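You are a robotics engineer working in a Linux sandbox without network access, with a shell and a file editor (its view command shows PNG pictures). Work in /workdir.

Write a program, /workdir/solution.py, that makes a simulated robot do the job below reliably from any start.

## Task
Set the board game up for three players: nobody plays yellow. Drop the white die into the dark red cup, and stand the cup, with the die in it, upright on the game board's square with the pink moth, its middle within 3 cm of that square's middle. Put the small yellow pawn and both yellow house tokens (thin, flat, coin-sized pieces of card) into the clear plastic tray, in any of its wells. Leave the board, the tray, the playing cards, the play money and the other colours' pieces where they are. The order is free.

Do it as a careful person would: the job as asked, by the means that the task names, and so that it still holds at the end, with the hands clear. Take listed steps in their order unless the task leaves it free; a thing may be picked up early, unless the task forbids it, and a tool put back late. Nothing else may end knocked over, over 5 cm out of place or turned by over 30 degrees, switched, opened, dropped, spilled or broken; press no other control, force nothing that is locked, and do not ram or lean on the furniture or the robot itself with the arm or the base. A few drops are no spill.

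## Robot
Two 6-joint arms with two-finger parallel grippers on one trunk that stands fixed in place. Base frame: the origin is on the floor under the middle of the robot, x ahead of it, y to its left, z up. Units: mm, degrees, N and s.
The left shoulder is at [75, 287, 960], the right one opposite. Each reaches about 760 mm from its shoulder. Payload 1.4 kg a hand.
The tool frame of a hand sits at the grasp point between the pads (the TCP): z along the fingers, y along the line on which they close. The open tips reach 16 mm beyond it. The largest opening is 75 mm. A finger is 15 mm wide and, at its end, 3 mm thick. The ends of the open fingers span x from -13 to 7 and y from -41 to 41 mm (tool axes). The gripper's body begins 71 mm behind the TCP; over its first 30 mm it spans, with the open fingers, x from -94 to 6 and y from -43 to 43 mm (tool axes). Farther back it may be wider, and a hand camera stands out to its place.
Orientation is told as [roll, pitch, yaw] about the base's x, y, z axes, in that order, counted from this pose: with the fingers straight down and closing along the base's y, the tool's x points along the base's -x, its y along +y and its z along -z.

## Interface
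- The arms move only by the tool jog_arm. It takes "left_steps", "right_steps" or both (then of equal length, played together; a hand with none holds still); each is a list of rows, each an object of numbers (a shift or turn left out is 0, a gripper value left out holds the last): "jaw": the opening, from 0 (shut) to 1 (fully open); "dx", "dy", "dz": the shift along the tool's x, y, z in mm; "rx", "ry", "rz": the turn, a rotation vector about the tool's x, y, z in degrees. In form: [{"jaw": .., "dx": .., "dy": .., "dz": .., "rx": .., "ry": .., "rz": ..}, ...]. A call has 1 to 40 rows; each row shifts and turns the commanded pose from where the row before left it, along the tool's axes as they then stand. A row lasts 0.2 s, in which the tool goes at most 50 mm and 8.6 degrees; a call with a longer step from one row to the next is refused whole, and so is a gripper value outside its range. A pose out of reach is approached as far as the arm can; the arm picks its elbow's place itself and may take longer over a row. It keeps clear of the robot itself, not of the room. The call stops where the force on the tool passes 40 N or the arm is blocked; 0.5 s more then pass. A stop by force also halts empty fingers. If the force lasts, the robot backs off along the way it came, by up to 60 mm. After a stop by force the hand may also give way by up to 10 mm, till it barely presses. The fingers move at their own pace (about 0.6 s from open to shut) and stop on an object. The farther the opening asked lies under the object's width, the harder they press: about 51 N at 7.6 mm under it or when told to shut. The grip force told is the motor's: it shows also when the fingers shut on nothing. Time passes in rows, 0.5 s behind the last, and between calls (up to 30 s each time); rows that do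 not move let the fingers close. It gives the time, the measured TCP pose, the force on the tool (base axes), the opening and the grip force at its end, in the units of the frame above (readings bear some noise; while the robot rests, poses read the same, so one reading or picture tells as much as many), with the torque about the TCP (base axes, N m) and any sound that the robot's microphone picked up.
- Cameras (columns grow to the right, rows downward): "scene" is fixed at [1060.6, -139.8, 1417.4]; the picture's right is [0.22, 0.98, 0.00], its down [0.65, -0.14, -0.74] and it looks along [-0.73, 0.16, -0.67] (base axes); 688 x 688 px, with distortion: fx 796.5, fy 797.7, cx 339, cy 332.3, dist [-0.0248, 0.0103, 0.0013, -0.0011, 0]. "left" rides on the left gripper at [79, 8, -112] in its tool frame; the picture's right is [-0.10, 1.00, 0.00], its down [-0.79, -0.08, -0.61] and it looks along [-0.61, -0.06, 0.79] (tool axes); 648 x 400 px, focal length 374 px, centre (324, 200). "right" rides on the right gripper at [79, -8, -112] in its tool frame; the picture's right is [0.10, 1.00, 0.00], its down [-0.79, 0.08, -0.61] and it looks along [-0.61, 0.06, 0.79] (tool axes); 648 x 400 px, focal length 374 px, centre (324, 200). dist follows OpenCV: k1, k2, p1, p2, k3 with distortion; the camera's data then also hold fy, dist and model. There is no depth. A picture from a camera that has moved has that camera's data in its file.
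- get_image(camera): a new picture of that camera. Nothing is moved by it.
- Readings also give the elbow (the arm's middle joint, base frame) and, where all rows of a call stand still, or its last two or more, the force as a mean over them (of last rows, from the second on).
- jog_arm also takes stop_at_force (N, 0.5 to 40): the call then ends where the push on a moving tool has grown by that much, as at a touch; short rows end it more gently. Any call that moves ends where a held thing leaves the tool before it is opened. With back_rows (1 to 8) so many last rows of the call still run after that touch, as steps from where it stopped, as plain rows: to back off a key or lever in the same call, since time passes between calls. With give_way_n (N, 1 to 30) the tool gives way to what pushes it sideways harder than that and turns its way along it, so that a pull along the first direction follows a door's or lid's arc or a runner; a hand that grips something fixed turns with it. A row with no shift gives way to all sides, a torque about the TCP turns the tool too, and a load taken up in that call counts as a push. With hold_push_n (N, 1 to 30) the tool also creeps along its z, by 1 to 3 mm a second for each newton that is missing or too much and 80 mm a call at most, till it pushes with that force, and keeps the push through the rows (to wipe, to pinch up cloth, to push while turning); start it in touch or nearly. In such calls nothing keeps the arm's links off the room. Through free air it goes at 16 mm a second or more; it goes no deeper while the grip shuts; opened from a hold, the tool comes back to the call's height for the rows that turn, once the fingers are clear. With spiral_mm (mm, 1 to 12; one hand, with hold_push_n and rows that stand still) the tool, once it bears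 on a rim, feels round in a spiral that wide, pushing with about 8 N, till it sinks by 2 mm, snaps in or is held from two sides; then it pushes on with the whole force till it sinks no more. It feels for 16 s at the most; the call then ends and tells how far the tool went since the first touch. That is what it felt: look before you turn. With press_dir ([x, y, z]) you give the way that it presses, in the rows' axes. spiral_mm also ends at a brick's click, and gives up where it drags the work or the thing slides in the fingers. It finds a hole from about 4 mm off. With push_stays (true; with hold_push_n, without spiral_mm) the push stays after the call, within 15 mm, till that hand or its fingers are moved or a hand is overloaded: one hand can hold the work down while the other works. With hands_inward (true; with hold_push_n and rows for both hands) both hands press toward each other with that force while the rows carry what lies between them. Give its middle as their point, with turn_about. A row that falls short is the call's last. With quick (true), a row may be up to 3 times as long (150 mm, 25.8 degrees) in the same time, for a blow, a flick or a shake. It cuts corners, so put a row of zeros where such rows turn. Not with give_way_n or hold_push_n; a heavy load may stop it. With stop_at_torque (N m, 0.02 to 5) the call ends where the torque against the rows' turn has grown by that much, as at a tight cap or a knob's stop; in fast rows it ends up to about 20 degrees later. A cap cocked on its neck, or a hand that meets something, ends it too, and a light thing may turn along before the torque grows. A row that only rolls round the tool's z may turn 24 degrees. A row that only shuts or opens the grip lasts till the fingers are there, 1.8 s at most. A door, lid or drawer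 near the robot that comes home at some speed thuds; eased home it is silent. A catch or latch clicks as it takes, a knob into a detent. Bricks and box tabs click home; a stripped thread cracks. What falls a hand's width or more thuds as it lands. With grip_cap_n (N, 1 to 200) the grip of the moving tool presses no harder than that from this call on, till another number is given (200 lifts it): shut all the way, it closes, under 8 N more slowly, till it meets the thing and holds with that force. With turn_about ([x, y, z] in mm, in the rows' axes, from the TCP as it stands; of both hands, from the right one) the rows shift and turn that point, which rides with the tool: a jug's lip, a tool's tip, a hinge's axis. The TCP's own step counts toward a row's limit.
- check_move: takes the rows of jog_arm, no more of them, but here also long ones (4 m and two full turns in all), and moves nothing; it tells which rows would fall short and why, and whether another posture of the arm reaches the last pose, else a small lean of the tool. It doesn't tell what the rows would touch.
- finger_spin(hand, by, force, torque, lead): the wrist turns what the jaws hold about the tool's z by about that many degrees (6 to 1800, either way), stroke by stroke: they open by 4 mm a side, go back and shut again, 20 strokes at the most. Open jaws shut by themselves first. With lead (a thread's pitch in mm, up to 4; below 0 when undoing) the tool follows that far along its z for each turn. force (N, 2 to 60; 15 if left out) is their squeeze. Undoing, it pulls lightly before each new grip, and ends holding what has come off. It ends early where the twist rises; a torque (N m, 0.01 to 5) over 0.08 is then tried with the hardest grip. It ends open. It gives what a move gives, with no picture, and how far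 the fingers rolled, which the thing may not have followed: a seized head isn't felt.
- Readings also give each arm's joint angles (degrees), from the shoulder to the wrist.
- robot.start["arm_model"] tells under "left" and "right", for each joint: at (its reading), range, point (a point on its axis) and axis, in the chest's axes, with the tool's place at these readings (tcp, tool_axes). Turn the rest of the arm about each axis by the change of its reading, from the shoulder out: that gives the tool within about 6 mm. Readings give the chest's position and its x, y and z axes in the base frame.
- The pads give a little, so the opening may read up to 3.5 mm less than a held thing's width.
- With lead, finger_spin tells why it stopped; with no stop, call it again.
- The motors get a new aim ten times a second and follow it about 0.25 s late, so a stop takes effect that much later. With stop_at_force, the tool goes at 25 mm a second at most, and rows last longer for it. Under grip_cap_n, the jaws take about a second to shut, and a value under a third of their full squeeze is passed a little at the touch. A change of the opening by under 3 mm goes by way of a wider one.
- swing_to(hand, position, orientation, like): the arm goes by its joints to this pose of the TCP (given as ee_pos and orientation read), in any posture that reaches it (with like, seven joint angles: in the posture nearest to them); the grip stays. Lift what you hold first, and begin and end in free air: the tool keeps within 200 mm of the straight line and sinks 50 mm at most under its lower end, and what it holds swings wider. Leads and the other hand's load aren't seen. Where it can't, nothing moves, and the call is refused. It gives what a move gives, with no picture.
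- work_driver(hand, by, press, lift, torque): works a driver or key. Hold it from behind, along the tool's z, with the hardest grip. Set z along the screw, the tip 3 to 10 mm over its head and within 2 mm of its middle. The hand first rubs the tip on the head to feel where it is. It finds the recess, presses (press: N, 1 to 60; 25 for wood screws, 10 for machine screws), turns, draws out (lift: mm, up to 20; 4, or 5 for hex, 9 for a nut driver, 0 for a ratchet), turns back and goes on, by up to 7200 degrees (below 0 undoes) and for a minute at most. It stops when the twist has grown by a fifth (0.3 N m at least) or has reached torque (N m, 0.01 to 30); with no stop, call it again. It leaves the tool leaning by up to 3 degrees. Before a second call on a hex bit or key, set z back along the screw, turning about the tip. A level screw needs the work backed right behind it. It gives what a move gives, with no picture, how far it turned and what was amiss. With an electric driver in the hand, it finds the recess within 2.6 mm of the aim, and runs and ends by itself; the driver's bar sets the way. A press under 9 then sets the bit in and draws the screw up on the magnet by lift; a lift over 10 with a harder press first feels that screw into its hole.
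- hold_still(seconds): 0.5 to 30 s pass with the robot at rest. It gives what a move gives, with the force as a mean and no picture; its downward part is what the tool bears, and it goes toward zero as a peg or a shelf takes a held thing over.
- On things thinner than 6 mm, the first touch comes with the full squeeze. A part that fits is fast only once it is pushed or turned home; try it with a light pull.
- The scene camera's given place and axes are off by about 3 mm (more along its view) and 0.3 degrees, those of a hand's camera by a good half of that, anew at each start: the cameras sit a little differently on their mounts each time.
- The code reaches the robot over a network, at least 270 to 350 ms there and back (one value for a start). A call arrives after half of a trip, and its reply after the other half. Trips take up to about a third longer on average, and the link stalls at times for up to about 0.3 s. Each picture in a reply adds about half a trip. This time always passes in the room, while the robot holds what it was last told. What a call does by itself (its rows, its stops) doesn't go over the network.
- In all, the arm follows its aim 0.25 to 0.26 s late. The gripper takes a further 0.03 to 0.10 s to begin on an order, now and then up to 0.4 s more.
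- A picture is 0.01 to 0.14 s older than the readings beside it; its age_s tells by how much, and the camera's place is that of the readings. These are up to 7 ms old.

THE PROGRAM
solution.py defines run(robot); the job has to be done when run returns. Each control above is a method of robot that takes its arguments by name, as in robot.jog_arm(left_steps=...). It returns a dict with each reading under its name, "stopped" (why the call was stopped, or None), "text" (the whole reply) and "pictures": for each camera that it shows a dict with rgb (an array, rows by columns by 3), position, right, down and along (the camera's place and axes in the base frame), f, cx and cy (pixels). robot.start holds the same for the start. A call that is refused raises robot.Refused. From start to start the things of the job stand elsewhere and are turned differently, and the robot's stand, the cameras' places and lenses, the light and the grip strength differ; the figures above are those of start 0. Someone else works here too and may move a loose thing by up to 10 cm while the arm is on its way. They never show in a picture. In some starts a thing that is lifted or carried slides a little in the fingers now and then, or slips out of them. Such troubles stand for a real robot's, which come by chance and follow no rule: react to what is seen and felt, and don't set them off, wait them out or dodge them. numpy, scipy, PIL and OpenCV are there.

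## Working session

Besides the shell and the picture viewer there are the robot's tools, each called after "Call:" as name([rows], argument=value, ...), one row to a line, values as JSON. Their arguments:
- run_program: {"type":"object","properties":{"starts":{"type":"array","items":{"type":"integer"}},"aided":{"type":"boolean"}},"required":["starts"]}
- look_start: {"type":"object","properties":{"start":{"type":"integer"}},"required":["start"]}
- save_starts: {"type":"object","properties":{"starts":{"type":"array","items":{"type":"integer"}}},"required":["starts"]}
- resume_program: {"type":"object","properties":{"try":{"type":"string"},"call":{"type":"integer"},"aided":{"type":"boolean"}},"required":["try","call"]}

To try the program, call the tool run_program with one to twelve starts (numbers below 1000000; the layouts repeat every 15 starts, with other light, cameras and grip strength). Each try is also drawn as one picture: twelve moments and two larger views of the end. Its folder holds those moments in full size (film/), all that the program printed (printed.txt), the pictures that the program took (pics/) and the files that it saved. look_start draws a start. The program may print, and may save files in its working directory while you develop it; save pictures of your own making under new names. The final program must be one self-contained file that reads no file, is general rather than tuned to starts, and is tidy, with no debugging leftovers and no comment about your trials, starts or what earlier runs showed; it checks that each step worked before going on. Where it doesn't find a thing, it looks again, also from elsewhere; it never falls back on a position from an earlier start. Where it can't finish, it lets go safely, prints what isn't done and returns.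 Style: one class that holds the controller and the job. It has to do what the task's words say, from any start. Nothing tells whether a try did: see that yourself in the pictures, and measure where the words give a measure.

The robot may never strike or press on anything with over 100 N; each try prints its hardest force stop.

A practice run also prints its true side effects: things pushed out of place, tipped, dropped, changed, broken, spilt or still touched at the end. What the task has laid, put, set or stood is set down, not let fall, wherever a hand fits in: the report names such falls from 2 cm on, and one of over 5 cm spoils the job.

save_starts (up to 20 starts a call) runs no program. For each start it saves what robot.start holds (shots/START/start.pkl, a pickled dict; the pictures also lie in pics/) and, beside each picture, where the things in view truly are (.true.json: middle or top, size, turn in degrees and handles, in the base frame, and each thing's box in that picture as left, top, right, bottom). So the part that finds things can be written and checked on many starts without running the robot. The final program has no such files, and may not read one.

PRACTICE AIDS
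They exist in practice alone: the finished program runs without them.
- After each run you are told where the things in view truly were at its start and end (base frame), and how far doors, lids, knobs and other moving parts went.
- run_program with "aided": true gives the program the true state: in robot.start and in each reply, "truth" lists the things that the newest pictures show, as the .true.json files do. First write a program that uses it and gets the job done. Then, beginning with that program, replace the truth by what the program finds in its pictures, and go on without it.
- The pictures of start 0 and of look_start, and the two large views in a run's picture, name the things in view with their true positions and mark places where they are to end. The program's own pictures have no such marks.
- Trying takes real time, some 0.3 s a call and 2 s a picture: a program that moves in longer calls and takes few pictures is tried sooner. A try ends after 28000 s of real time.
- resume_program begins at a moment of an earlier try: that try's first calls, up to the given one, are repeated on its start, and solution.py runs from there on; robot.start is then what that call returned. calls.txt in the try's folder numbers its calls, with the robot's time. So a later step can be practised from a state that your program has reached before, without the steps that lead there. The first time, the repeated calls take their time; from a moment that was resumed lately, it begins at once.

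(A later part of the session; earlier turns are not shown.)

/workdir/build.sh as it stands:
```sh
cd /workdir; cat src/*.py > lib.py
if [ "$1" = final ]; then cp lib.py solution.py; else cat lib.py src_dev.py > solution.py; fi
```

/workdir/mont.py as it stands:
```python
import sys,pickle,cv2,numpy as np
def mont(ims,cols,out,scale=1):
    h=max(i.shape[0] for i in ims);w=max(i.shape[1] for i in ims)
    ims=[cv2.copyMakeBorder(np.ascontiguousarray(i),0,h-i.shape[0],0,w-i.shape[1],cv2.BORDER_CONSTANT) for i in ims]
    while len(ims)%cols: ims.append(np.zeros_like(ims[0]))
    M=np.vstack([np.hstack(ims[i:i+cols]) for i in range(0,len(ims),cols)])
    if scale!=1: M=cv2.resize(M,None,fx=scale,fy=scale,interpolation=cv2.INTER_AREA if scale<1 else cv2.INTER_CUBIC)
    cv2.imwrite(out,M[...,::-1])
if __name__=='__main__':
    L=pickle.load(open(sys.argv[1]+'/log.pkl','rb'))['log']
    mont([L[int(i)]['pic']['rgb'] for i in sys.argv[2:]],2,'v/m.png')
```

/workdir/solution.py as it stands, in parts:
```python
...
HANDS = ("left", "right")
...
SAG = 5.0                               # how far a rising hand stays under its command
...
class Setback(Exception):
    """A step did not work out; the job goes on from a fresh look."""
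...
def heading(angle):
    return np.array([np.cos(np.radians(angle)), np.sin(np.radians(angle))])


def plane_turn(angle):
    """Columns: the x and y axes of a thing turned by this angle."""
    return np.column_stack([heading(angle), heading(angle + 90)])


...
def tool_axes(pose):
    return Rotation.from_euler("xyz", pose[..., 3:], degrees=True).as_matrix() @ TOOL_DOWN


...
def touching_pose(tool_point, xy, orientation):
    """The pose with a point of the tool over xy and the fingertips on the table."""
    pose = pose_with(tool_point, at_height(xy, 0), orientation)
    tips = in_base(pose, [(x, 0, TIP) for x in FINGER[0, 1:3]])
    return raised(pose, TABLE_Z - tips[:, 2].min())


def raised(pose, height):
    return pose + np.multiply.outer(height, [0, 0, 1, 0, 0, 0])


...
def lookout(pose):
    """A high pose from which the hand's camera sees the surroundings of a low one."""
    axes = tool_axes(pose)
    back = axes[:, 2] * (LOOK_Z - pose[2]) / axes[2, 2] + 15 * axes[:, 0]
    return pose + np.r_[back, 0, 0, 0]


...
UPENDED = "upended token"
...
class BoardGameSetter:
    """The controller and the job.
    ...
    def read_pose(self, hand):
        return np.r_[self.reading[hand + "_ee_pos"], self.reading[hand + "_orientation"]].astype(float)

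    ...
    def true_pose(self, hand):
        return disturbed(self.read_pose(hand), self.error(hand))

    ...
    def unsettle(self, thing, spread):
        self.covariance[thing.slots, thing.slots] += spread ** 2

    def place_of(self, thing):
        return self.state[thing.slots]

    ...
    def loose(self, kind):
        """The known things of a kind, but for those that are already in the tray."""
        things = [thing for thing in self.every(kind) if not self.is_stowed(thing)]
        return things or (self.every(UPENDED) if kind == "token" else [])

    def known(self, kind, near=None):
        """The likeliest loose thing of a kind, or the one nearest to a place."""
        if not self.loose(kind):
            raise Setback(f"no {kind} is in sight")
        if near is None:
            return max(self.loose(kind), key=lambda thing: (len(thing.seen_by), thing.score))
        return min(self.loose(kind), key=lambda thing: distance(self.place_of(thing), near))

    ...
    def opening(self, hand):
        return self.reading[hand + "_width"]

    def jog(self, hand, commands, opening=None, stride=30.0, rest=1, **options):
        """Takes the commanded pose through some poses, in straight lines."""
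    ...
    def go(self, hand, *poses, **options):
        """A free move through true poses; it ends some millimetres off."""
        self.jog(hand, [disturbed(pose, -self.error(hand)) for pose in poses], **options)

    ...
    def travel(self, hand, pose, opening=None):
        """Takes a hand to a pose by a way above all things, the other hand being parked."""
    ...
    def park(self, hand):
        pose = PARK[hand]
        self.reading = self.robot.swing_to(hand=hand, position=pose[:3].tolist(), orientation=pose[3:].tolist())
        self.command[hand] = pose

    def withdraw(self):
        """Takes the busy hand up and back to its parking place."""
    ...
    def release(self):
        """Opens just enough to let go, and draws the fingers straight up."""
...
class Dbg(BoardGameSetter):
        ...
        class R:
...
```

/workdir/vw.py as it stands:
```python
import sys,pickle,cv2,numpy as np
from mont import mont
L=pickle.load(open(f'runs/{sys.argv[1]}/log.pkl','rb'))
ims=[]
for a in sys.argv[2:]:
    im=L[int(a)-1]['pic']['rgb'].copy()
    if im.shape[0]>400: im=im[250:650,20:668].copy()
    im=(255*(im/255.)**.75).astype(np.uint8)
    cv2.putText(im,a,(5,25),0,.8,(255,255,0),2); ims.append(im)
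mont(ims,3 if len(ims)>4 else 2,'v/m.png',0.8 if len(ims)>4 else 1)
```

```bash
cd /workdir && for s in 16 19 20 21 22 23; do echo "--- $s"; grep -E "^(== |  touch|  grip|  peek|Setb|  carried)" runs/011_start$s/dev.txt | sed -E 's/ +/ /g; s/ grip (left|right)/ g/; s/== pick/\n/; s/ touch \[[^]]*\] lag/ lag/; s/ carried [a-z]+ \[ ?[-0-9.]+ +[-0-9.]+ +([0-9.]+)[^]]*\]/ c z\1/' | tr '\n' ' ' | sed 's/  \(die\|cup\|token\|pawn\)/\n \1/g'; echo; done; grep -n -B6 -A3 Setb runs/011_start16/dev.txt | cut -c1-250; grep -n -B7 -A4 Setb runs/011_start19/dev.txt | cut -c1-250; grep -n -A12 "pick cup" runs/011_start23/dev.txt | cut -c1-200
```

```text
--- 16

 die  lag 10.4  g 33.4 -> 12.4 12.4  c z851.8 w 12.4 12.4 Setback: no clear pose is in reach.  c z840.3 w 12.4 12.4  g 12.4 -> 22.4 0.1 
 die  lag 12.8  g 34.2 -> 12.7 10.8  c z852.6 w 12.7 12.7  g 12.7 -> 22.5 0.0  peek True 
 cup  g 75.1 -> 60.3 15.4  c z820. w 60.3 60.3  lag 10.1  g 60.3 -> 75.1 0.2 
 token  lag 10.8  g 37.5 -> 19.1 25.8  c z795.4 w 19.1 19.1  g 19.1 -> 29.4 0.1 
 token  lag 13.1  g 38.5 -> 19.3 25.7  c z797. w 19.3 19.3  g 19.3 -> 29.1 0.0 
 pawn  lag 13.9  g 42.2 -> 25.9 13.6  c z791.9 w 25.9 25.9  g 25.9 -> 35.4 0.1 
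--- 19

 die  lag 12.7  g 33.7 -> 12.5 11.7  c z845. w 12.5 12.5  g 12.5 -> 22.4 0.0  peek True 
 cup  g 75.0 -> 61.6 19.7  c z818.9 w 61.6 61.6  lag 12.3  g 61.6 -> 75.1 0.0 
 token  lag 12.0 Setback: a move ended early: stopped in row 1 (left hand): the held thing left the tool; the commanded pose is now the measured one. 
 token  lag 14.0  g 38.1 -> 19.3 25.4  c z787.1 w 19.3 19.3  g 19.3 -> 29.2 0.0 
 token  lag 14.0  g 38.2 -> 19.6 23.0  c z800.3 w 19.6 19.6  g 19.6 -> 29.3 0.1 
 pawn  lag 11.9  g 42.4 -> 25.6 13.4  c z798.9 w 25.6 25.6  g 25.6 -> 35.4 0.0 
--- 20

 die  lag 11.6  g 34.0 -> 12.3 12.4  c z854. w 12.3 12.3  c z853.5 w 12.3 12.3  c z837.2 w 12.3 12.3  g 12.3 -> 22.5 0.1  peek True 
 cup  g 75.0 -> 60.3 16.4  c z817.6 w 60.3 60.3  lag 12.3  g 60.3 -> 75.0 0.0 
 token  lag 10.5  g 37.8 -> 19.2 21.0  c z798.7 w 19.2 19.2  g 19.2 -> 29.4 0.0 
 token  lag 12.6  g 38.1 -> 19.0 22.6  c z793.5 w 19.0 19.0  g 19.0 -> 29.2 0.1 
 pawn  lag 11.7  g 42.1 -> 25.5 7.5  c z798.2 w 25.5 25.5  g 25.5 -> 35.6 0.1 
--- 21

 die  lag 12.8  g 33.2 -> 12.2 12.8  c z852.6 w 12.2 12.2  c z852.5 w 12.2 12.2  g 12.2 -> 22.6 0.1  peek True 
 cup  g 75.3 -> 60.2 15.9  c z821.1 w 60.2 60.2  lag 12.0  g 59.9 -> 75.1 0.1 
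 token  lag 13.7  g 38.4 -> 19.1 25.8  c z795.1 w 19.1 19.1  g 19.1 -> 29.3 0.1 
 token  lag 13.2  g 37.5 -> 19.4 25.8  c z801.8 w 19.4 19.4  g 19.4 -> 29.1 0.1 
 pawn  lag 14.2  g 42.2 -> 25.4 13.1  c z791.3 w 25.3 25.3  g 25.3 -> 35.9 0.0 
--- 22

 die  lag 11.6  g 34.4 -> 12.6 19.6  c z853.8 w 12.6 12.6  g 12.6 -> 22.4 0.0  peek True 
 cup  g 74.8 -> 61.2 15.8  c z820. w 61.2 61.2  lag 10.4  g 61.2 -> 75.1 0.1 
 token  lag 13.0  g 37.8 -> 0.0 6.3  c z788.5 w 0.0 0.0  g 0.0 -> 9.7 0.0 
 token  lag 15.0  g 38.2 -> 19.2 22.9  c z790.5 w 19.2 19.2  g 19.2 -> 29.1 0.7 
 token  lag 13.2  g 38.3 -> 19.3 19.8  c z796.5 w 19.3 19.3  g 19.3 -> 29.5 0.1 
 pawn  lag 11.3  g 42.3 -> 25.7 9.5  c z798. w 25.7 25.7  g 25.7 -> 35.5 0.1 
--- 23

 die  lag 14.4  g 34.0 -> 12.6 15.6  c z853. w 12.6 12.6  g 12.6 -> 22.3 0.1  peek True 
 cup  g 75.1 -> 60.6 16.1  c z820.7 w 60.6 60.6  lag 14.5  g 60.6 -> 74.7 0.1 
 token  lag 12.5  g 38.7 -> 0.0 6.1  c z788.8 w 0.0 0.0  c z800.7 w 0.0 0.0  g 0.0 -> 10.1 0.1 
 token  lag 10.3  g 37.7 -> 19.4 22.4  c z798.6 w 19.4 19.4  g 19.4 -> 29.5 0.0 
 token  lag 11.8  g 37.9 -> 19.5 21.3  c z789.7 w 19.5 19.5  g 19.5 -> 29.3 0.1 
 pawn  lag 12.8  g 42.2 -> 25.6 13.1  c z800. w 25.6 25.6  g 25.6 -> 35.5 0.0 
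8-  lower left [457.    7.6 757.1   0.  -18.  -15. ] miss [-0.8  0.7  2.1  0.2  0.3 -0.1] lag [-1.1 -1.1  5.8 -0.1 -0.   0. ] True
9-  touch [-0.1 -0.1 -0.4  0.   0.   0. ] lag 10.4
10-  grip left 33.4 -> 12.4 12.4
11-  carried die [ 465.  -111.4  851.8   -0.   -29.7  -29.8] w 12.4 12.4
12-[4 left t=37.4] [ 465. -112.  852.   -0.  -30.  -30.]
13-     cup[ 473. -125.] s0.89 e[  5.4 -18. ]   unseen: ['moth', 'tray', 'token', 'token', 'pawn'] 0.5s
14:Setback: no clear pose is in reach.
15-  carried die [461.4   5.7 840.3   0.4 -18.6 -15.1] w 12.4 12.4
16-  lower left [460.2   7.1 759.    0.2 -18.6 -15.1] miss [-1.9  1.9 -1.4  0.2  0.3  0.1] lag [ 0.4 -0.3  6.7  0.3 -0.5 -0.1] True
17-  grip left 12.4 -> 22.4 0.1
37-== pick token
38-[12 left t=122.5] [478. 217. 888.  -1.  -0.  75.]
39-     token[486. 228.] s0.92 e[-1.9  0.9]   unseen: ['moth', 'tray', 'pawn', 'die', 'token', 'cup'] 2.5s
40-[13 left t=128.8] [489. 227. 790.  -1.  -0.  75.]
41-     token[486. 228.] s1.16 e[-1.6  1.3]   unseen: ['moth', 'tray', 'pawn', 'die', 'token', 'cup'] 2.4s
42-  lower left [486.4 228.3 756.    0.    0.   75. ] miss [-0.2  1.5  0.5  0.1 -0.2 -0. ] lag [-0.2  1.4  3.6 -0.2 -0.4 -0.1] True
43-  touch [ 0.5 -0.5 -1.6 -0.  -0.  -0. ] lag 12.0
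44:Setback: a move ended early: stopped in row 1 (left hand): the held thing left the tool; the commanded pose is now the measured one.
45-[14 scene t=148.2] 
46-     moth[ 593. -219.] s1.00 e[-1.9  0.2] | tray[670. 175.]134 s0.82 e[-2.3  3.9] | token[502. 222.] s1.16 e[-2.6  2.1] | pawn[474.  55.]93 s0.86 e[-0.9  1.8] | die[631. 269.]80 s0.79 | cup[ 595. -217.] s0.88 e[0.1 1.3]   unseen: ['token'] 7.2s
47-== pick token
48-[15 left t=159.6] [501. 209. 888.  -0.   0.  90.]
20:== pick cup
21-[7 right t=74.4] [369. -83. 881.   0. -18.   0.]
22-     cup[418. -78.] s0.83 e[1.4 2.1] | pawn[424. 106.]90 s0.90 e[-0.8  2.8]   unseen: ['moth', 'tray', 'token', 'token', 'die', 'upended token'] 2.8s
23-[8 right t=80.2] [415. -74. 857.   0. -19.  -0.]
24-     cup[419. -77.] s0.77 e[2.4 2.5]   unseen: ['moth', 'tray', 'token', 'token', 'pawn', 'die', 'upended token'] 2.4s
25-  lower right [415.2 -77.5 798.9   0.  -18.    0. ] miss [ 1.4 -0.2 -0.   0.   0.2  0.2] lag [ 3.2  2.9  5.9  0.4 -0.7 -0. ] True
26-  grip right 75.1 -> 60.6 16.1
27-  carried cup [ 537.6 -163.5  820.7    0.6  -17.6   -0.4] w 60.6 60.6
28-[9 scene t=96.4] 
29-     moth[ 542. -165.] s1.00 e[-3.   4.4]   unseen: ['tray', 'token', 'token', 'pawn', 'die', 'upended token'] 1.4s
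30-  lower right [ 537.8 -164.6  799.9    0.   -18.     0. ] miss [ 0.1 -0.1  0.   0.1  0.1  0.2] lag [ 2.2  3.   6.1  0.5 -0.3 -0.2] True
31-  touch [ 1.3  0.5 -1.6 -0.  -0.2  0. ] lag 14.5
32-  grip right 60.6 -> 74.7 0.1
```

```bash
cd /workdir && sed -n 1,13p runs/011_start16/dev.txt | cut -c1-200; for s in 22 23; do grep -B7 -A10 -- "-> 0.0 " runs/011_start$s/dev.txt | sed 's/unseen.*//' | cut -c1-330; done; python vw.py 011_start16 2 3 4
```

```text
[1 scene t=2.7] 
     cup[ 459. -109.] s0.86 e[-9.4 -1.5] | moth[ 537. -218.] s0.55 e[-7.9  1. ] | tray[603. 190.]127 s0.80 e[-9.3 -0.6] | token[400. 310.] s0.59 e[-12.    1.2] | token[396. 153.] s0.59 e[-10.6   0.2] 
== pick die
[2 left t=13.7] [388.  34. 883.  -0. -18. -15.]
     pawn[425.  46.]90 s0.89 e[-0.3 -6.6] | die[457.   9.]75 s0.91 e[-0.4 -6.6]   unseen: ['cup', 'moth', 'tray', 'token', 'token'] 2.4s
[3 left t=20.3] [454.   7. 798.  -1. -19. -15.]
     die[461.   6.]75 s0.88 e[ 4.2 -9.6]   unseen: ['cup', 'moth', 'tray', 'token', 'token', 'pawn'] 2.3s
  lower left [457.    7.6 757.1   0.  -18.  -15. ] miss [-0.8  0.7  2.1  0.2  0.3 -0.1] lag [-1.1 -1.1  5.8 -0.1 -0.   0. ] True
  touch [-0.1 -0.1 -0.4  0.   0.   0. ] lag 10.4
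  grip left 33.4 -> 12.4 12.4
  carried die [ 465.  -111.4  851.8   -0.   -29.7  -29.8] w 12.4 12.4
[4 left t=37.4] [ 465. -112.  852.   -0.  -30.  -30.]
     cup[ 473. -125.] s0.89 e[  5.4 -18. ]   unseen: ['moth', 'tray', 'token', 'token', 'pawn'] 0.5s
== pick token
[11 left t=120.5] [460.  49. 889.  -2.  -1.  60.]
     token[466.  60.] s1.03 e[ 0.1 -1.9] | pawn[425. 101.]90 s0.67 e[ 0.3 -1.7]   
[12 left t=127.0] [469.  57. 793.  -1.  -0.  60.]
     token[466.  60.] s1.28 e[ 0.1 -1.6] | pawn[425. 101.]91 s0.92 e[ 0.1 -1.6]   
  lower left [466.1  60.4 756.    0.    0.   60. ] miss [-1.8  1.4  0.4  0.4 -0.1 -0.2] lag [-0.  -1.3  8.3 -0.2 -0.4  0.2] True
  touch [ 0.  -0.2 -0.3  0.   0.1 -0.1] lag 13.0
  grip left 37.8 -> 0.0 6.3
[13 left t=145.2] [466.  62. 794.   0.   0.  60.]
     pawn[425. 101.]90 s0.92 e[-0.  -1.8] | token[492.  43.] s1.29 e[-0.2 -1.7]   
  carried token [569.  161.  788.5  -1.2 -28.8   1.7] w 0.0 0.0
[14 scene t=151.9] 
     tray[621. 191.]184 s0.75 e[ 2.6 -0.3]   
  lower left [571.9 162.1 762.4   0.  -30.    0. ] miss [ 0.3 -0.6  0.3 -0.3 -0.2 -0. ] lag [ 3.3 -3.4  7.8 -1.  -0.8  0.3] True
  grip left 0.0 -> 9.7 0.0
[15 left t=166.1] [569. 164. 799.  21. -31.  -1.]
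        
[16 scene t=173.9] 
== pick token
[11 left t=124.4] [497. 417. 891.   0.   0. -75.]
     token[501. 401.] s1.30 e[-1.6  1.8] | token[424. 335.] s1.13 e[-1.8  1.3]   
[12 left t=130.8] [504. 403. 793.   1.  -0. -75.]
     token[502. 400.] s1.53 e[-1.2  1.3] | token[424. 335.] s1.26 e[-1.6  1. ]   
  lower left [501.8 400.3 756.    0.    0.  -75. ] miss [ 0.3 -1.2 -1.8  0.1 -0.1  0.1] lag [ 3.1 -0.8  4.2  0.6 -0.4  0.1] True
  touch [-0.4  0.7 -1.7 -0.   0.1  0.1] lag 12.5
  grip left 38.7 -> 0.0 6.1
[13 left t=150.4] [502. 398. 793.  -1.   0. -75.]
     token[424. 335.] s1.29 e[-1.6  1.1]   
  carried token [589.4 204.2 788.8  -0.3 -29.5 -30. ] w 0.0 0.0
[14 scene t=156.4] 
     tray[673. 145.]340 s0.72 e[-2.3  3.7]   
  carried token [598.2  81.8 800.7  -0.4 -30.7 -30. ] w 0.0 0.0
[15 scene t=162.2] 
     tray[673. 145.]340 s0.78 e[-2.3  3.7]   
  lower left [597.6  81.5 762.4   0.  -30.  -30. ] miss [-1.5  1.3 -4.  -0.1  0.5  0.3] lag [ 1.1  1.4  5.3  0.3 -0.2 -0.2] True
  grip left 0.0 -> 10.1 0.1
```

View /workdir/v/m.png

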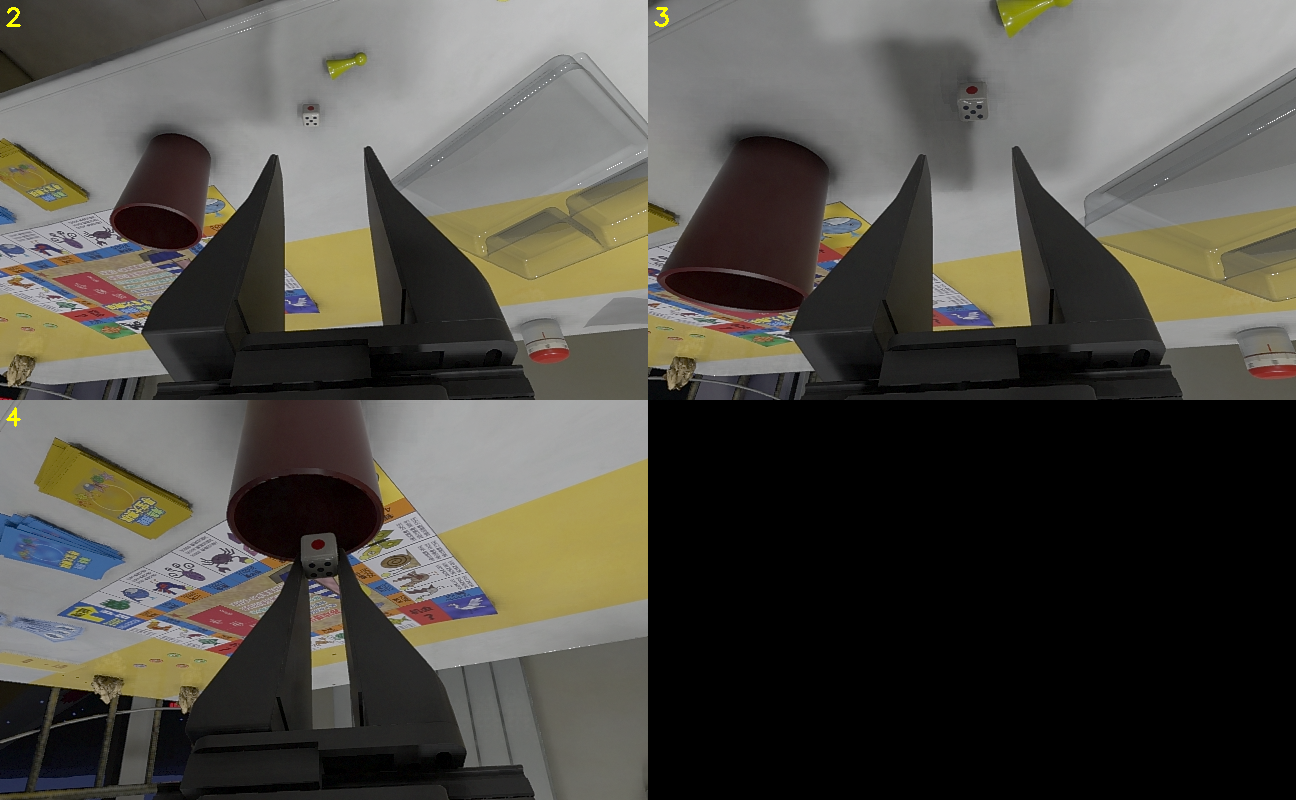

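```bash
cd /workdir && cat > exp2.py <<'E'


import io,contextlib,itertools
class X(Dbg):
    def look(s,camera,kinds=None): BoardGameSetter.look(s,camera,kinds)
    def shoot(s,camera):
        with contextlib.redirect_stdout(io.StringIO()): return Dbg.shoot(s,camera)
    def lower(s,*a): return BoardGameSetter.lower(s,*a)
    def grip(s,*a,**k): return BoardGameSetter.grip(s,*a,**k)
    def touch_down(s,*a): return BoardGameSetter.touch_down(s,*a)
    def trial(s,h,pose,press,force,home):
        s.lower(h,pose,13); s.touch_down(h); z=s.true_pose(h)
        if press: s.jog(h,[raised(s.command[h],-press)],stride=8)
        z2=s.true_pose(h)
        W=[]
        s.load=SimpleNamespace(kind='token',is_token=True,hand=h,grasp=pose,taken_at=z2)
        s.grip(h,0,grip_cap_n=force); W.append(s.opening(h))
        at=s.true_pose(h)
        s.go(h,raised(at,15+SAG),stride=8); W.append(s.opening(h))
        print(f'z{z[2]:.1f} r{z2[3]:.1f} p{z2[4]:.1f}',W,end=' ')
        p=pose.copy(); p[:2]=home if s.opening(h)>16 else p[:2]
        s.lower(h,raised(p,2),8)
        s.release()
def run(robot):
    s=X(robot); h='left'
    for k in HANDS: s.park(k)
    s.look('scene')
    try:
        t=max(s.loose('token'),key=lambda t:s.place_of(t)[0]); xy=s.place_of(t); home=xy+[-8,0]
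        big=75 if xy[1]<300 else -75
        for yaw,pitch,press,force in [(big,0,32,25),(big,0,10,15),(0,-12,32,25),(0,-24,20,20)]:
            aim=(min(-pitch/5,4.5),0,16)
            pose=touching_pose(aim,xy,(0,pitch,yaw)); s.travel(h,lookout(pose),38); s.look(h); s.travel(h,raised(pose,30),38)
            print('\nyaw',yaw,'pitch',pitch,'press',press,'force',force)
            for roll in [0,1.7,-1.7,3.4,-3.4]:
                s.look(h,['token',UPENDED]); t=s.known('token',xy)
                if t.last_look!=s.looks or t.kind!='token': print('lost'); raise Setback('x')
                print('moved',((s.place_of(t)-xy)@plane_turn(yaw)).round())
                xy=s.place_of(t); s.unsettle(t,30); pose=touching_pose(aim,xy,(roll,pitch,yaw))
                s.go(h,raised(pose,25),opening=38)
                print(' roll',roll,end=' '); s.trial(h,pose,press,force,home)
    except Setback as e: print(e)
    pickle.dump(s.log,open('log.pkl','wb'))
E
sh build.sh; cat exp2.py >> solution.py
```

```text
(no output)
```

Call:
run_program(starts=[19,23], aided=true)

```text
start 19: the program ran to its end; ended at 164 s after 81 calls; force stops 0; side effects: none; picture: runs/012_start19/film.png
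truly, at the start (base frame, mm): die middle [449.0, 37.0, 746.0], turned -177.0 degrees; dice cup middle [476.0, -171.0, 778.0], turned -174.0 degrees; pink moth square top [595.0, -219.0, 741.0], turned -90.0 degrees; yellow pawn middle [475.0, 53.0, 745.0], turned -90.0 degrees; clear game tray middle [672.0, 171.0, 753.0], turned 134.0 degrees; yellow house token middle [488.0, 227.0, 740.0], turned 43.0 degrees; yellow house token middle [453.0, 185.0, 740.0], turned -43.0 degrees; yellow-backed purple crab card middle [493.0, -249.0, 740.0]; yellow-backed golden moth card middle [500.0, -247.0, 744.0]; yellow-backed sand crab card middle [497.0, -249.0, 742.0]; yellow-backed night moth card middle [499.0, -247.0, 743.0]; yellow-backed turtle card middle [495.0, -251.0, 741.0]; yellow-backed silver whale card middle [503.0, -247.0, 746.0]; yellow-backed white egret card middle [503.0, -247.0, 745.0]; yellow-backed red crane card middle [502.0, -248.0, 745.0]; yellow-backed speckled hen card middle [501.0, -250.0, 744.0]
truly, at the end (base frame, mm): die middle [449.0, 37.0, 746.0], turned -177.0 degrees; dice cup middle [476.0, -171.0, 778.0], turned -174.0 degrees; pink moth square top [595.0, -219.0, 741.0], turned -90.0 degrees; yellow pawn middle [475.0, 53.0, 745.0], turned -90.0 degrees; clear game tray middle [672.0, 171.0, 753.0], turned 134.0 degrees; yellow house token middle [480.0, 224.0, 740.0], turned 106.0 degrees; yellow house token middle [453.0, 185.0, 740.0], turned -43.0 degrees; yellow-backed purple crab card middle [493.0, -249.0, 740.0]; yellow-backed turtle card middle [495.0, -251.0, 741.0]; yellow-backed sand crab card middle [497.0, -249.0, 742.0]; yellow-backed golden moth card middle [500.0, -247.0, 744.0]; yellow-backed night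 moth card middle [499.0, -247.0, 743.0]; yellow-backed speckled hen card middle [501.0, -250.0, 744.0]; yellow-backed red crane card middle [502.0, -248.0, 745.0]; yellow-backed silver whale card middle [503.0, -247.0, 746.0]; blue-backed pink moth card middle [499.0, -347.0, 740.0]

yaw 75 pitch 0 press 32 force 25
moved [-0. -3.]
 roll 0 z753.8 r0.7 p2.1 [14.7, 0.0] moved [-3.  7.]
 roll 1.7 z754.4 r1.7 p1.6 [19.1, 19.1] moved [0. 4.]
 roll -1.7 z754.9 r-1.7 p1.4 [0.1, 0.1] moved [ -3. -11.]
 roll 3.4 z755.1 r3.5 p1.6 [19.6, 19.6] moved [ 3. 12.]
 roll -3.4 z756.1 r-3.4 p1.5 [11.5, 0.0] a move ended early: left hand out of reach, approached as far as the arm can

start 23: the program ran to its end; ended at 639 s after 341 calls; force stops 0; side effects: none; picture: runs/012_start23/film.png
truly, at the start (base frame, mm): die middle [398.0, 15.0, 746.0], turned 83.0 degrees; dice cup middle [417.0, -80.0, 778.0], turned 65.0 degrees; pink moth square top [545.0, -169.0, 741.0], turned -90.0 degrees; yellow pawn middle [425.0, 103.0, 745.0], turned -90.0 degrees; clear game tray middle [619.0, 164.0, 753.0], turned -19.0 degrees; yellow house token middle [426.0, 334.0, 740.0], turned -93.0 degrees; yellow house token middle [503.0, 399.0, 740.0], turned 13.0 degrees; yellow-backed golden moth card middle [450.0, -197.0, 744.0]; yellow-backed purple crab card middle [443.0, -199.0, 740.0]; yellow-backed silver whale card middle [453.0, -197.0, 746.0]; yellow-backed night moth card middle [449.0, -197.0, 743.0]; yellow-backed sand crab card middle [447.0, -199.0, 742.0]; yellow-backed red crane card middle [452.0, -198.0, 745.0]; yellow-backed turtle card middle [445.0, -201.0, 741.0]; yellow-backed speckled hen card middle [451.0, -200.0, 744.0]; yellow-backed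 starfish card middle [456.0, -203.0, 742.0]
truly, at the end (base frame, mm): die middle [398.0, 15.0, 746.0], turned 83.0 degrees; dice cup middle [417.0, -80.0, 778.0], turned 65.0 degrees; pink moth square top [545.0, -169.0, 741.0], turned -90.0 degrees; yellow pawn middle [425.0, 103.0, 745.0], turned -90.0 degrees; clear game tray middle [619.0, 164.0, 753.0], turned -19.0 degrees; yellow house token middle [426.0, 334.0, 740.0], turned -93.0 degrees; yellow house token middle [544.0, 404.0, 740.0], turned 31.0 degrees; blue-backed golden carp card middle [454.0, -302.0, 746.0]; blue-backed pink moth card middle [449.0, -297.0, 740.0]; blue-backed squid card middle [450.0, -307.0, 741.0]; blue-backed golden pheasant card middle [457.0, -303.0, 745.0]; blue-backed blue whale card middle [452.0, -293.0, 741.0]; blue-backed yellow fish card middle [453.0, -309.0, 742.0]; blue-backed green carp card middle [457.0, -298.0, 745.0]; blue-backed red beetle card middle [455.0, -307.0, 743.0]; blue-backed brown snail card middle [457.0, -306.0, 744.0]
truly, parts that move: game box lid turns from 0 (shut) to 150 (open) degrees: -0 at the start, -0 to -0 on the way, -0 at the end

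yaw -75 pitch 0 press 32 force 25
moved [-1. -5.]
 roll 0 z751.5 r-0.4 p1.9 [19.2, 19.2] moved [-1. -3.]
 roll 1.7 z751.2 r1.3 p1.3 [0.1, 0.1] moved [-2. 34.]
 roll -1.7 z753.0 r-0.9 p0.6 [19.0, 19.0] moved [  2. -35.]
 roll 3.4 z751.3 r3.5 p1.8 [0.3, 0.3] moved [-3. 11.]
 roll -3.4 z754.1 r-2.7 p0.8 [0.0, 0.0] 
yaw -75 pitch 0 press 10 force 15
moved [-2.  5.]
 roll 0 z751.6 r-0.2 p0.5 [19.5, 19.5] moved [  5. -13.]
 roll 1.7 z751.5 r2.3 p0.3 [0.0, 0.0] moved [-3.  5.]
 roll -1.7 z753.4 r-1.5 p-0.2 [19.4, 19.4] moved [ 2. -6.]
 roll 3.4 z751.0 r3.3 p0.7 [0.0, 0.0] moved [-0.  6.]
 roll -3.4 z753.8 r-3.0 p-0.0 [0.0, 0.0] 
yaw 0 pitch -12 press 32 force 25
moved [-3. -3.]
 roll 0 z752.3 r0.2 p-11.9 [0.0, 0.0] moved [3. 1.]
 roll 1.7 z752.3 r1.3 p-11.9 [0.7, 0.0] moved [-12. -10.]
 roll -1.7 z752.7 r-1.5 p-11.5 [19.0, 19.0] moved [5. 8.]
 roll 3.4 z753.2 r3.4 p-11.2 [0.0, 0.0] moved [ 3. -7.]
 roll -3.4 z753.6 r-3.5 p-11.8 [0.1, 0.1] 
yaw 0 pitch -24 press 20 force 20
moved [2. 3.]
 roll 0 z752.4 r0.0 p-24.5 [19.6, 19.6] moved [-8.  6.]
 roll 1.7 z752.3 r1.8 p-23.7 [0.0, 0.0] moved [12. -7.]
 roll -1.7 z752.5 r-1.8 p-23.9 [0.0, 0.0] moved [12.  8.]
 roll 3.4 z752.9 r2.8 p-23.4 [0.1, 0.1] moved [13.  3.]
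 roll -3.4 z753.5 r-3.5 p-23.9 [0.2, 0.2]
```

```bash
cd /workdir && cat > exp3.py <<'E'


import io,contextlib,itertools
class X(Dbg):
    def look(s,camera,kinds=None): BoardGameSetter.look(s,camera,kinds)
    def shoot(s,camera):
        with contextlib.redirect_stdout(io.StringIO()): return Dbg.shoot(s,camera)
    def lower(s,*a): return BoardGameSetter.lower(s,*a)
    def grip(s,*a,**k): return BoardGameSetter.grip(s,*a,**k)
    def touch_down(s,*a): return BoardGameSetter.touch_down(s,*a)
    def ft(s,h):
        A=tool_axes(s.read_pose(h)); return np.round(A.T@s.reading[h+'_wrist_force'],0), np.round(A.T@s.reading[h+'_wrist_torque'],2)
def run(robot):
    np.set_printoptions(precision=2)
    s=X(robot); h='left'
    for k in HANDS: s.park(k)
    s.look('scene')
    try:
        t=max(s.loose('token'),key=lambda t:s.place_of(t)[0]); xy=s.place_of(t)
        yaw=75 if xy[1]<300 else -75
        pose=touching_pose((0,0,16),xy,(0,0,yaw)); s.travel(h,lookout(pose),38); s.look(h); s.travel(h,raised(pose,30),38); s.look(h); xy=s.place_of(t)
        for roll in (4,-4,0):
            pose=touching_pose((0,0,16),xy,(roll,0,yaw)); s.go(h,raised(pose,25),opening=70)
            s.lower(h,pose,13); s.touch_down(h); a=s.true_pose(h)
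            s.reading=robot.jog_arm(left_steps=[{}]*15,hold_push_n=20,give_way_n=3)
            print('give',roll,(s.true_pose(h)-a).round(1),'roll',s.true_pose(h)[3].round(1),*s.ft(h),s.reading['stopped'])
            if roll==4: print(s.reading['text'][:500])
            s.reading=robot.jog_arm(left_steps=[{'dz':-20},{}]); s.command[h]=s.read_pose(h)
            s.park(h) if 0 else None
        s.withdraw(); s.travel(h,raised(pose,30),70)
        for rolls in ([4,3,2,1,0,-1,-2,-3,-4],[-4,-3,-2,-1,0,1,2,3,4]):
            pose=touching_pose((0,0,16),xy,(rolls[0],0,yaw)); s.go(h,raised(pose,25),opening=70)
            s.lower(h,pose,13); print('free',*s.ft(h)); s.touch_down(h); s.jog(h,[raised(s.command[h],-45)],stride=8)
            for i,r in enumerate(rolls):
                if i: s.jog(h,[s.command[h]+[0,0,0,r-rolls[i-1],0,0]],rest=2)
                p=s.true_pose(h); print(r,f'roll {p[3]:.1f} z {p[2]:.1f}',*s.ft(h))
    except Setback as e: print(e)
E
sh build.sh; cat exp3.py >> solution.py
```

```text
(no output)
```

Call:
run_program(starts=[19,23], aided=true)

```text
start 19: the program ran to its end; ended at 120 s after 70 calls; force stops 0; side effects: none; picture: runs/013_start19/film.png
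truly, at the start (base frame, mm): die middle [449.0, 37.0, 746.0], turned -177.0 degrees; dice cup middle [476.0, -171.0, 778.0], turned -174.0 degrees; pink moth square top [595.0, -219.0, 741.0], turned -90.0 degrees; yellow pawn middle [475.0, 53.0, 745.0], turned -90.0 degrees; clear game tray middle [672.0, 171.0, 753.0], turned 134.0 degrees; yellow house token middle [488.0, 227.0, 740.0], turned 43.0 degrees; yellow house token middle [453.0, 185.0, 740.0], turned -43.0 degrees; yellow-backed purple crab card middle [493.0, -249.0, 740.0]; yellow-backed golden moth card middle [500.0, -247.0, 744.0]; yellow-backed sand crab card middle [497.0, -249.0, 742.0]; yellow-backed night moth card middle [499.0, -247.0, 743.0]; yellow-backed turtle card middle [495.0, -251.0, 741.0]; yellow-backed silver whale card middle [503.0, -247.0, 746.0]; yellow-backed white egret card middle [503.0, -247.0, 745.0]; yellow-backed red crane card middle [502.0, -248.0, 745.0]; yellow-backed speckled hen card middle [501.0, -250.0, 744.0]
truly, at the end (base frame, mm): die middle [449.0, 37.0, 746.0], turned -177.0 degrees; dice cup middle [476.0, -171.0, 778.0], turned -174.0 degrees; pink moth square top [595.0, -219.0, 741.0], turned -90.0 degrees; yellow pawn middle [475.0, 53.0, 745.0], turned -90.0 degrees; clear game tray middle [672.0, 171.0, 753.0], turned 134.0 degrees; yellow house token middle [488.0, 227.0, 740.0], turned 43.0 degrees; yellow house token middle [453.0, 185.0, 740.0], turned -43.0 degrees; yellow-backed purple crab card middle [493.0, -249.0, 740.0]; yellow-backed turtle card middle [495.0, -251.0, 741.0]; yellow-backed sand crab card middle [497.0, -249.0, 742.0]; yellow-backed golden moth card middle [500.0, -247.0, 744.0]; yellow-backed night moth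 card middle [499.0, -247.0, 743.0]; yellow-backed speckled hen card middle [501.0, -250.0, 744.0]; yellow-backed red crane card middle [502.0, -248.0, 745.0]; yellow-backed silver whale card middle [503.0, -247.0, 746.0]; blue-backed pink moth card middle [499.0, -347.0, 740.0]
give 4 [-0.2 -0.3 -4.1 -1.7  1.7 -0.2] roll 1.5 [ -1.   4. -20.] [ 0.58 -0.2  -0.12] None
clock: 31.9
left_ee_pos: [493.7, 227.4, 753.0]
left_orientation: [0.6, 1.9, 74.0]
left_wrist_force: [-3.2, 2.3, 20.2]
left_mean force: [-2.76, 1.73, 16.14]
left_wrist_torque: [0.03, -0.61, 0.14]
left_width: 69.5
left_grasp_force: 0.0
left_joint angles: [3.3, 53.5, 0.0, 80.1, 47.5, 88.2, 77.3]
left_elbow: [292.7, 287.2, 1117.2]
right_ee_pos: [241.9, -300.7, 1000.0]
right_orientation: [-0.3, -0.4, -0.1]
right_wrist_force: [0.1, -0.3, -1.1]
right_mean force: [0.99, 0.67, 0.43]
right_wrist_torque: [
give -4 [ 1.2 -1.7 -4.   4.   1.5 -0.4] roll 0.6 [  1.   5. -20.] [ 0.47 -0.16 -0.16] None
give 0 [ 1.1 -1.5 -1.7  0.8  1.6 -0.1] roll 0.7 [  1.   9. -20.] [ 0.6  -0.15 -0.1 ] None
free [ 1.  6. -2.] [ 0.04 -0.    0.04]
4 roll 4.7 z 753.7 [ -0.  12. -22.] [ 0.7  -0.2  -0.18]
3 roll 4.0 z 753.5 [ -1.   4. -22.] [ 0.63 -0.22 -0.14]
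2 roll 2.9 z 752.8 [ -2.   6. -23.] [ 0.61 -0.19 -0.13]
1 roll 2.0 z 752.3 [ -2.   5. -24.] [ 0.61 -0.21 -0.14]
0 roll 1.2 z 751.9 [ -3.   6. -23.] [ 0.62 -0.22 -0.11]
-1 roll 0.1 z 751.8 [ -3.   2. -22.] [-1.06 -0.03  0.16]
-2 roll -0.7 z 752.3 [ -3.   0. -25.] [-1.04 -0.14  0.12]
-3 roll -1.3 z 752.4 [ -2.   1. -24.] [-1.06 -0.17  0.09]
-4 roll -2.2 z 752.9 [ -2.   1. -26.] [-1.21 -0.24  0.09]
free [ 1.  5. -4.] [-0.07 -0.04  0.02]
-4 roll -3.6 z 754.1 [ -2.   2. -24.] [-0.93 -0.27  0.08]
-3 roll -2.7 z 753.6 [ -1.   4. -24.] [-1.   -0.22  0.02]
-2 roll -1.8 z 753.1 [ -1.   3. -24.] [-0.95 -0.13  0.01]
-1 roll -1.0 z 752.7 [ -1.   4. -23.] [-0.89 -0.11  0.07]
0 roll 0.3 z 751.7 [ -1.   3. -22.] [-0.78 -0.04  0.02]
1 roll 0.5 z 751.6 [ -1.   8. -22.] [ 0.15 -0.15 -0.12]
2 roll 1.3 z 752.1 [ -1.  10. -22.] [ 0.68 -0.06 -0.09]
3 roll 2.3 z 752.7 [  0.  10. -21.] [ 0.65 -0.04 -0.09]
4 roll 3.4 z 753.3 [ -1.  10. -20.] [ 0.64 -0.02 -0.1 ]

start 23: the program ran to its end; ended at 125 s after 71 calls; force stops 0; side effects: none; picture: runs/013_start23/film.png
truly, at the start (base frame, mm): die middle [398.0, 15.0, 746.0], turned 83.0 degrees; dice cup middle [417.0, -80.0, 778.0], turned 65.0 degrees; pink moth square top [545.0, -169.0, 741.0], turned -90.0 degrees; yellow pawn middle [425.0, 103.0, 745.0], turned -90.0 degrees; clear game tray middle [619.0, 164.0, 753.0], turned -19.0 degrees; yellow house token middle [426.0, 334.0, 740.0], turned -93.0 degrees; yellow house token middle [503.0, 399.0, 740.0], turned 13.0 degrees; yellow-backed golden moth card middle [450.0, -197.0, 744.0]; yellow-backed purple crab card middle [443.0, -199.0, 740.0]; yellow-backed silver whale card middle [453.0, -197.0, 746.0]; yellow-backed night moth card middle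 [449.0, -197.0, 743.0]; yellow-backed sand crab card middle [447.0, -199.0, 742.0]; yellow-backed red crane card middle [452.0, -198.0, 745.0]; yellow-backed turtle card middle [445.0, -201.0, 741.0]; yellow-backed speckled hen card middle [451.0, -200.0, 744.0]; yellow-backed starfish card middle [456.0, -203.0, 742.0]
truly, at the end (base frame, mm): die middle [398.0, 15.0, 746.0], turned 83.0 degrees; dice cup middle [417.0, -80.0, 778.0], turned 65.0 degrees; pink moth square top [545.0, -169.0, 741.0], turned -90.0 degrees; yellow pawn middle [425.0, 103.0, 745.0], turned -90.0 degrees; clear game tray middle [619.0, 164.0, 753.0], turned -19.0 degrees; yellow house token middle [426.0, 334.0, 740.0], turned -93.0 degrees; yellow house token middle [503.0, 399.0, 740.0], turned 13.0 degrees; blue-backed golden carp card middle [454.0, -302.0, 746.0]; blue-backed pink moth card middle [449.0, -297.0, 740.0]; blue-backed squid card middle [450.0, -307.0, 741.0]; blue-backed golden pheasant card middle [457.0, -303.0, 745.0]; blue-backed blue whale card middle [452.0, -293.0, 741.0]; blue-backed yellow fish card middle [453.0, -309.0, 742.0]; blue-backed green carp card middle [457.0, -298.0, 745.0]; blue-backed red beetle card middle [455.0, -307.0, 743.0]; blue-backed brown snail card middle [457.0, -306.0, 744.0]
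give 4 [ 1.1  0.4 -3.3 -3.6  0.8 -0.1] roll -0.1 [ -2.  -9. -20.] [-0.27 -0.21  0.14] None
clock: 33.3
left_ee_pos: [500.1, 400.3, 752.8]
left_orientation: [-1.4, 1.4, -74.8]
left_wrist_force: [-7.2, -4.7, 19.9]
left_mean force: [-7.71, -2.78, 17.04]
left_wrist_torque: [-0.14, -0.31, -0.14]
left_width: 70.0
left_grasp_force: 1.1
left_joint angles: [-6.9, 55.8, 0.0, 75.5, 50.3, 91.1, -81.7]
left_elbow: [296.4, 328.2, 1108.9]
right_ee_pos: [240.2, -300.6, 999.9]
right_orientation: [-0.3, 0.2, -0.1]
right_wrist_force: [2.0, 0.9, 0.5]
right_mean force: [1.88, 0.55, 0.77]
right_wrist_torqu
give -4 [-1.1  0.3 -3.9  3.3  1.3  0.3] roll -0.4 [ -1. -10. -21.] [-0.63 -0.19  0.16] None
give 0 [ 0.6  1.8 -2.1 -0.4  1.7  0.2] roll 0.5 [ -1.  -0. -20.] [ 0.74 -0.25  0.03] None
free [ 1. -5. -1.] [-0.04 -0.01 -0.04]
4 roll 3.0 z 751.3 [  0.  -5. -23.] [ 0.86 -0.23  0.02]
3 roll 2.1 z 750.9 [ -0.  -5. -23.] [ 0.75 -0.25  0.03]
2 roll 1.4 z 750.2 [ -2.  -6. -22.] [ 0.78 -0.18 -0.01]
1 roll 0.4 z 749.8 [ -1.  -5. -22.] [ 0.67 -0.14 -0.02]
0 roll -0.2 z 749.6 [ -1. -10. -21.] [-0.76 -0.25  0.19]
-1 roll -1.0 z 750.2 [ -0. -11. -20.] [-0.79 -0.2   0.19]
-2 roll -2.0 z 750.8 [ -0. -11. -20.] [-0.74 -0.2   0.15]
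-3 roll -3.0 z 751.8 [ -1. -10. -20.] [-0.74 -0.17  0.14]
-4 roll -3.7 z 752.3 [ -1. -11. -19.] [-0.68 -0.1   0.11]
free [ 0. -4. -2.] [-0.12 -0.1   0.03]
-4 roll -4.3 z 752.6 [  0. -13. -18.] [-0.71 -0.22  0.18]
-3 roll -3.7 z 752.3 [ -1.  -6. -19.] [-0.69 -0.22  0.19]
-2 roll -2.8 z 751.5 [ -1.  -4. -20.] [-0.65 -0.22  0.18]
-1 roll -1.6 z 750.9 [ -2.  -5. -20.] [-0.65 -0.19  0.17]
0 roll -0.7 z 750.1 [ -2.  -4. -20.] [-0.69 -0.22  0.17]
1 roll 0.0 z 749.8 [ -1.  -4. -19.] [ 0.72 -0.06 -0.07]
2 roll 0.5 z 750.1 [ -3.   1. -20.] [ 0.83 -0.11 -0.05]
3 roll 1.7 z 750.6 [ -3.  -0. -21.] [ 0.85 -0.13 -0.02]
4 roll 2.7 z 751.0 [ -2.   0. -22.] [ 0.85 -0.27 -0.01]
```

```bash
cd /workdir && cat > exp2.py <<'E'


import io,contextlib,itertools
class X(Dbg):
    def look(s,camera,kinds=None): BoardGameSetter.look(s,camera,kinds)
    def shoot(s,camera):
        with contextlib.redirect_stdout(io.StringIO()): return Dbg.shoot(s,camera)
    def lower(s,*a): return BoardGameSetter.lower(s,*a)
    def grip(s,*a,**k): return BoardGameSetter.grip(s,*a,**k)
    def touch_down(s,*a): return BoardGameSetter.touch_down(s,*a)
    def ft(s,h):
        A=tool_axes(s.read_pose(h)); return f"F{np.round(A.T@s.reading[h+'_wrist_force'],0)} T{(A.T@s.reading[h+'_wrist_torque'])[0]:.2f}"
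    def trial(s,h,pose,mode,push,force,home):
        s.lower(h,pose,13); s.touch_down(h); a=s.true_pose(h); R=s.robot
        s.reading=R.jog_arm(left_steps=[{}]*15,hold_push_n=push,give_way_n=3)
        b=s.true_pose(h); print(f'lev{b[3]:.1f} dy{(b-a)[:2]@heading(pose[5]+90):.1f}',s.ft(h),end=' ')
        o=dict(hold_push_n=push,give_way_n=3) if mode=='give' else {}
        s.reading=R.jog_arm(left_steps=[{'jaw':0}]+[{}]*6,grip_cap_n=force,**o)
        c=s.true_pose(h); print(f'-> r{c[3]:.1f} dy{(c-b)[:2]@heading(pose[5]+90):.1f}',s.ft(h),'w',s.opening(h),end=' ')
        s.reading=R.jog_arm(left_steps=[{'dz':-10}]*7+[{}])
        print(s.opening(h),f'up{s.true_pose(h)[2]-c[2]:.0f} d{(s.true_pose(h)-c)[[0,1,3,4]]}',end=' ')
        p=s.read_pose(h); s.reading=R.swing_to(hand=h,position=p[:3].tolist(),orientation=p[3:].tolist(),like=list(s.reading[h+'_joint angles'])); s.command[h]=p
        s.load=SimpleNamespace(kind='token',is_token=True,hand=h,grasp=pose,taken_at=c)
        p=pose.copy(); p[:2]=home if s.opening(h)>16 else p[:2]; p[3]=c[3]
        s.lower(h,raised(p,2),8)
        s.release()
def run(robot):
    s=X(robot); h='left'
    for k in HANDS: s.park(k)
    s.look('scene')
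    try:
        t=max(s.loose('token'),key=lambda t:s.place_of(t)[0]); xy=s.place_of(t); home=xy+[-8,0]
        big=75 if xy[1]<300 else -75
        pose=touching_pose((0,0,16),xy,(0,0,big)); s.travel(h,lookout(pose),38); s.look(h); s.travel(h,raised(pose,30),38)
        for mode,opening,push,force in [('plain',60,15,25),('give',60,15,25),('plain',46,15,25),('give',60,10,20)]:
            print('\n',mode,'open',opening,'push',push,'force',force)
            for roll in [0,3,-3]:
                s.look(h,['token',UPENDED]); t=s.known('token',xy)
                if t.last_look!=s.looks or t.kind!='token': print('lost'); raise Setback('x')
                print('moved',((s.place_of(t)-xy)@plane_turn(big)).round())
                xy=s.place_of(t); s.unsettle(t,30); pose=touching_pose((0,0,16),xy,(roll,0,big))
                s.go(h,raised(pose,25),opening=opening)
                print(' roll',roll,end=' '); s.trial(h,pose,mode,push,force,home)
    except Setback as e: print(e)
E
sh build.sh; cat exp2.py >> solution.py
```

```text
(no output)
```

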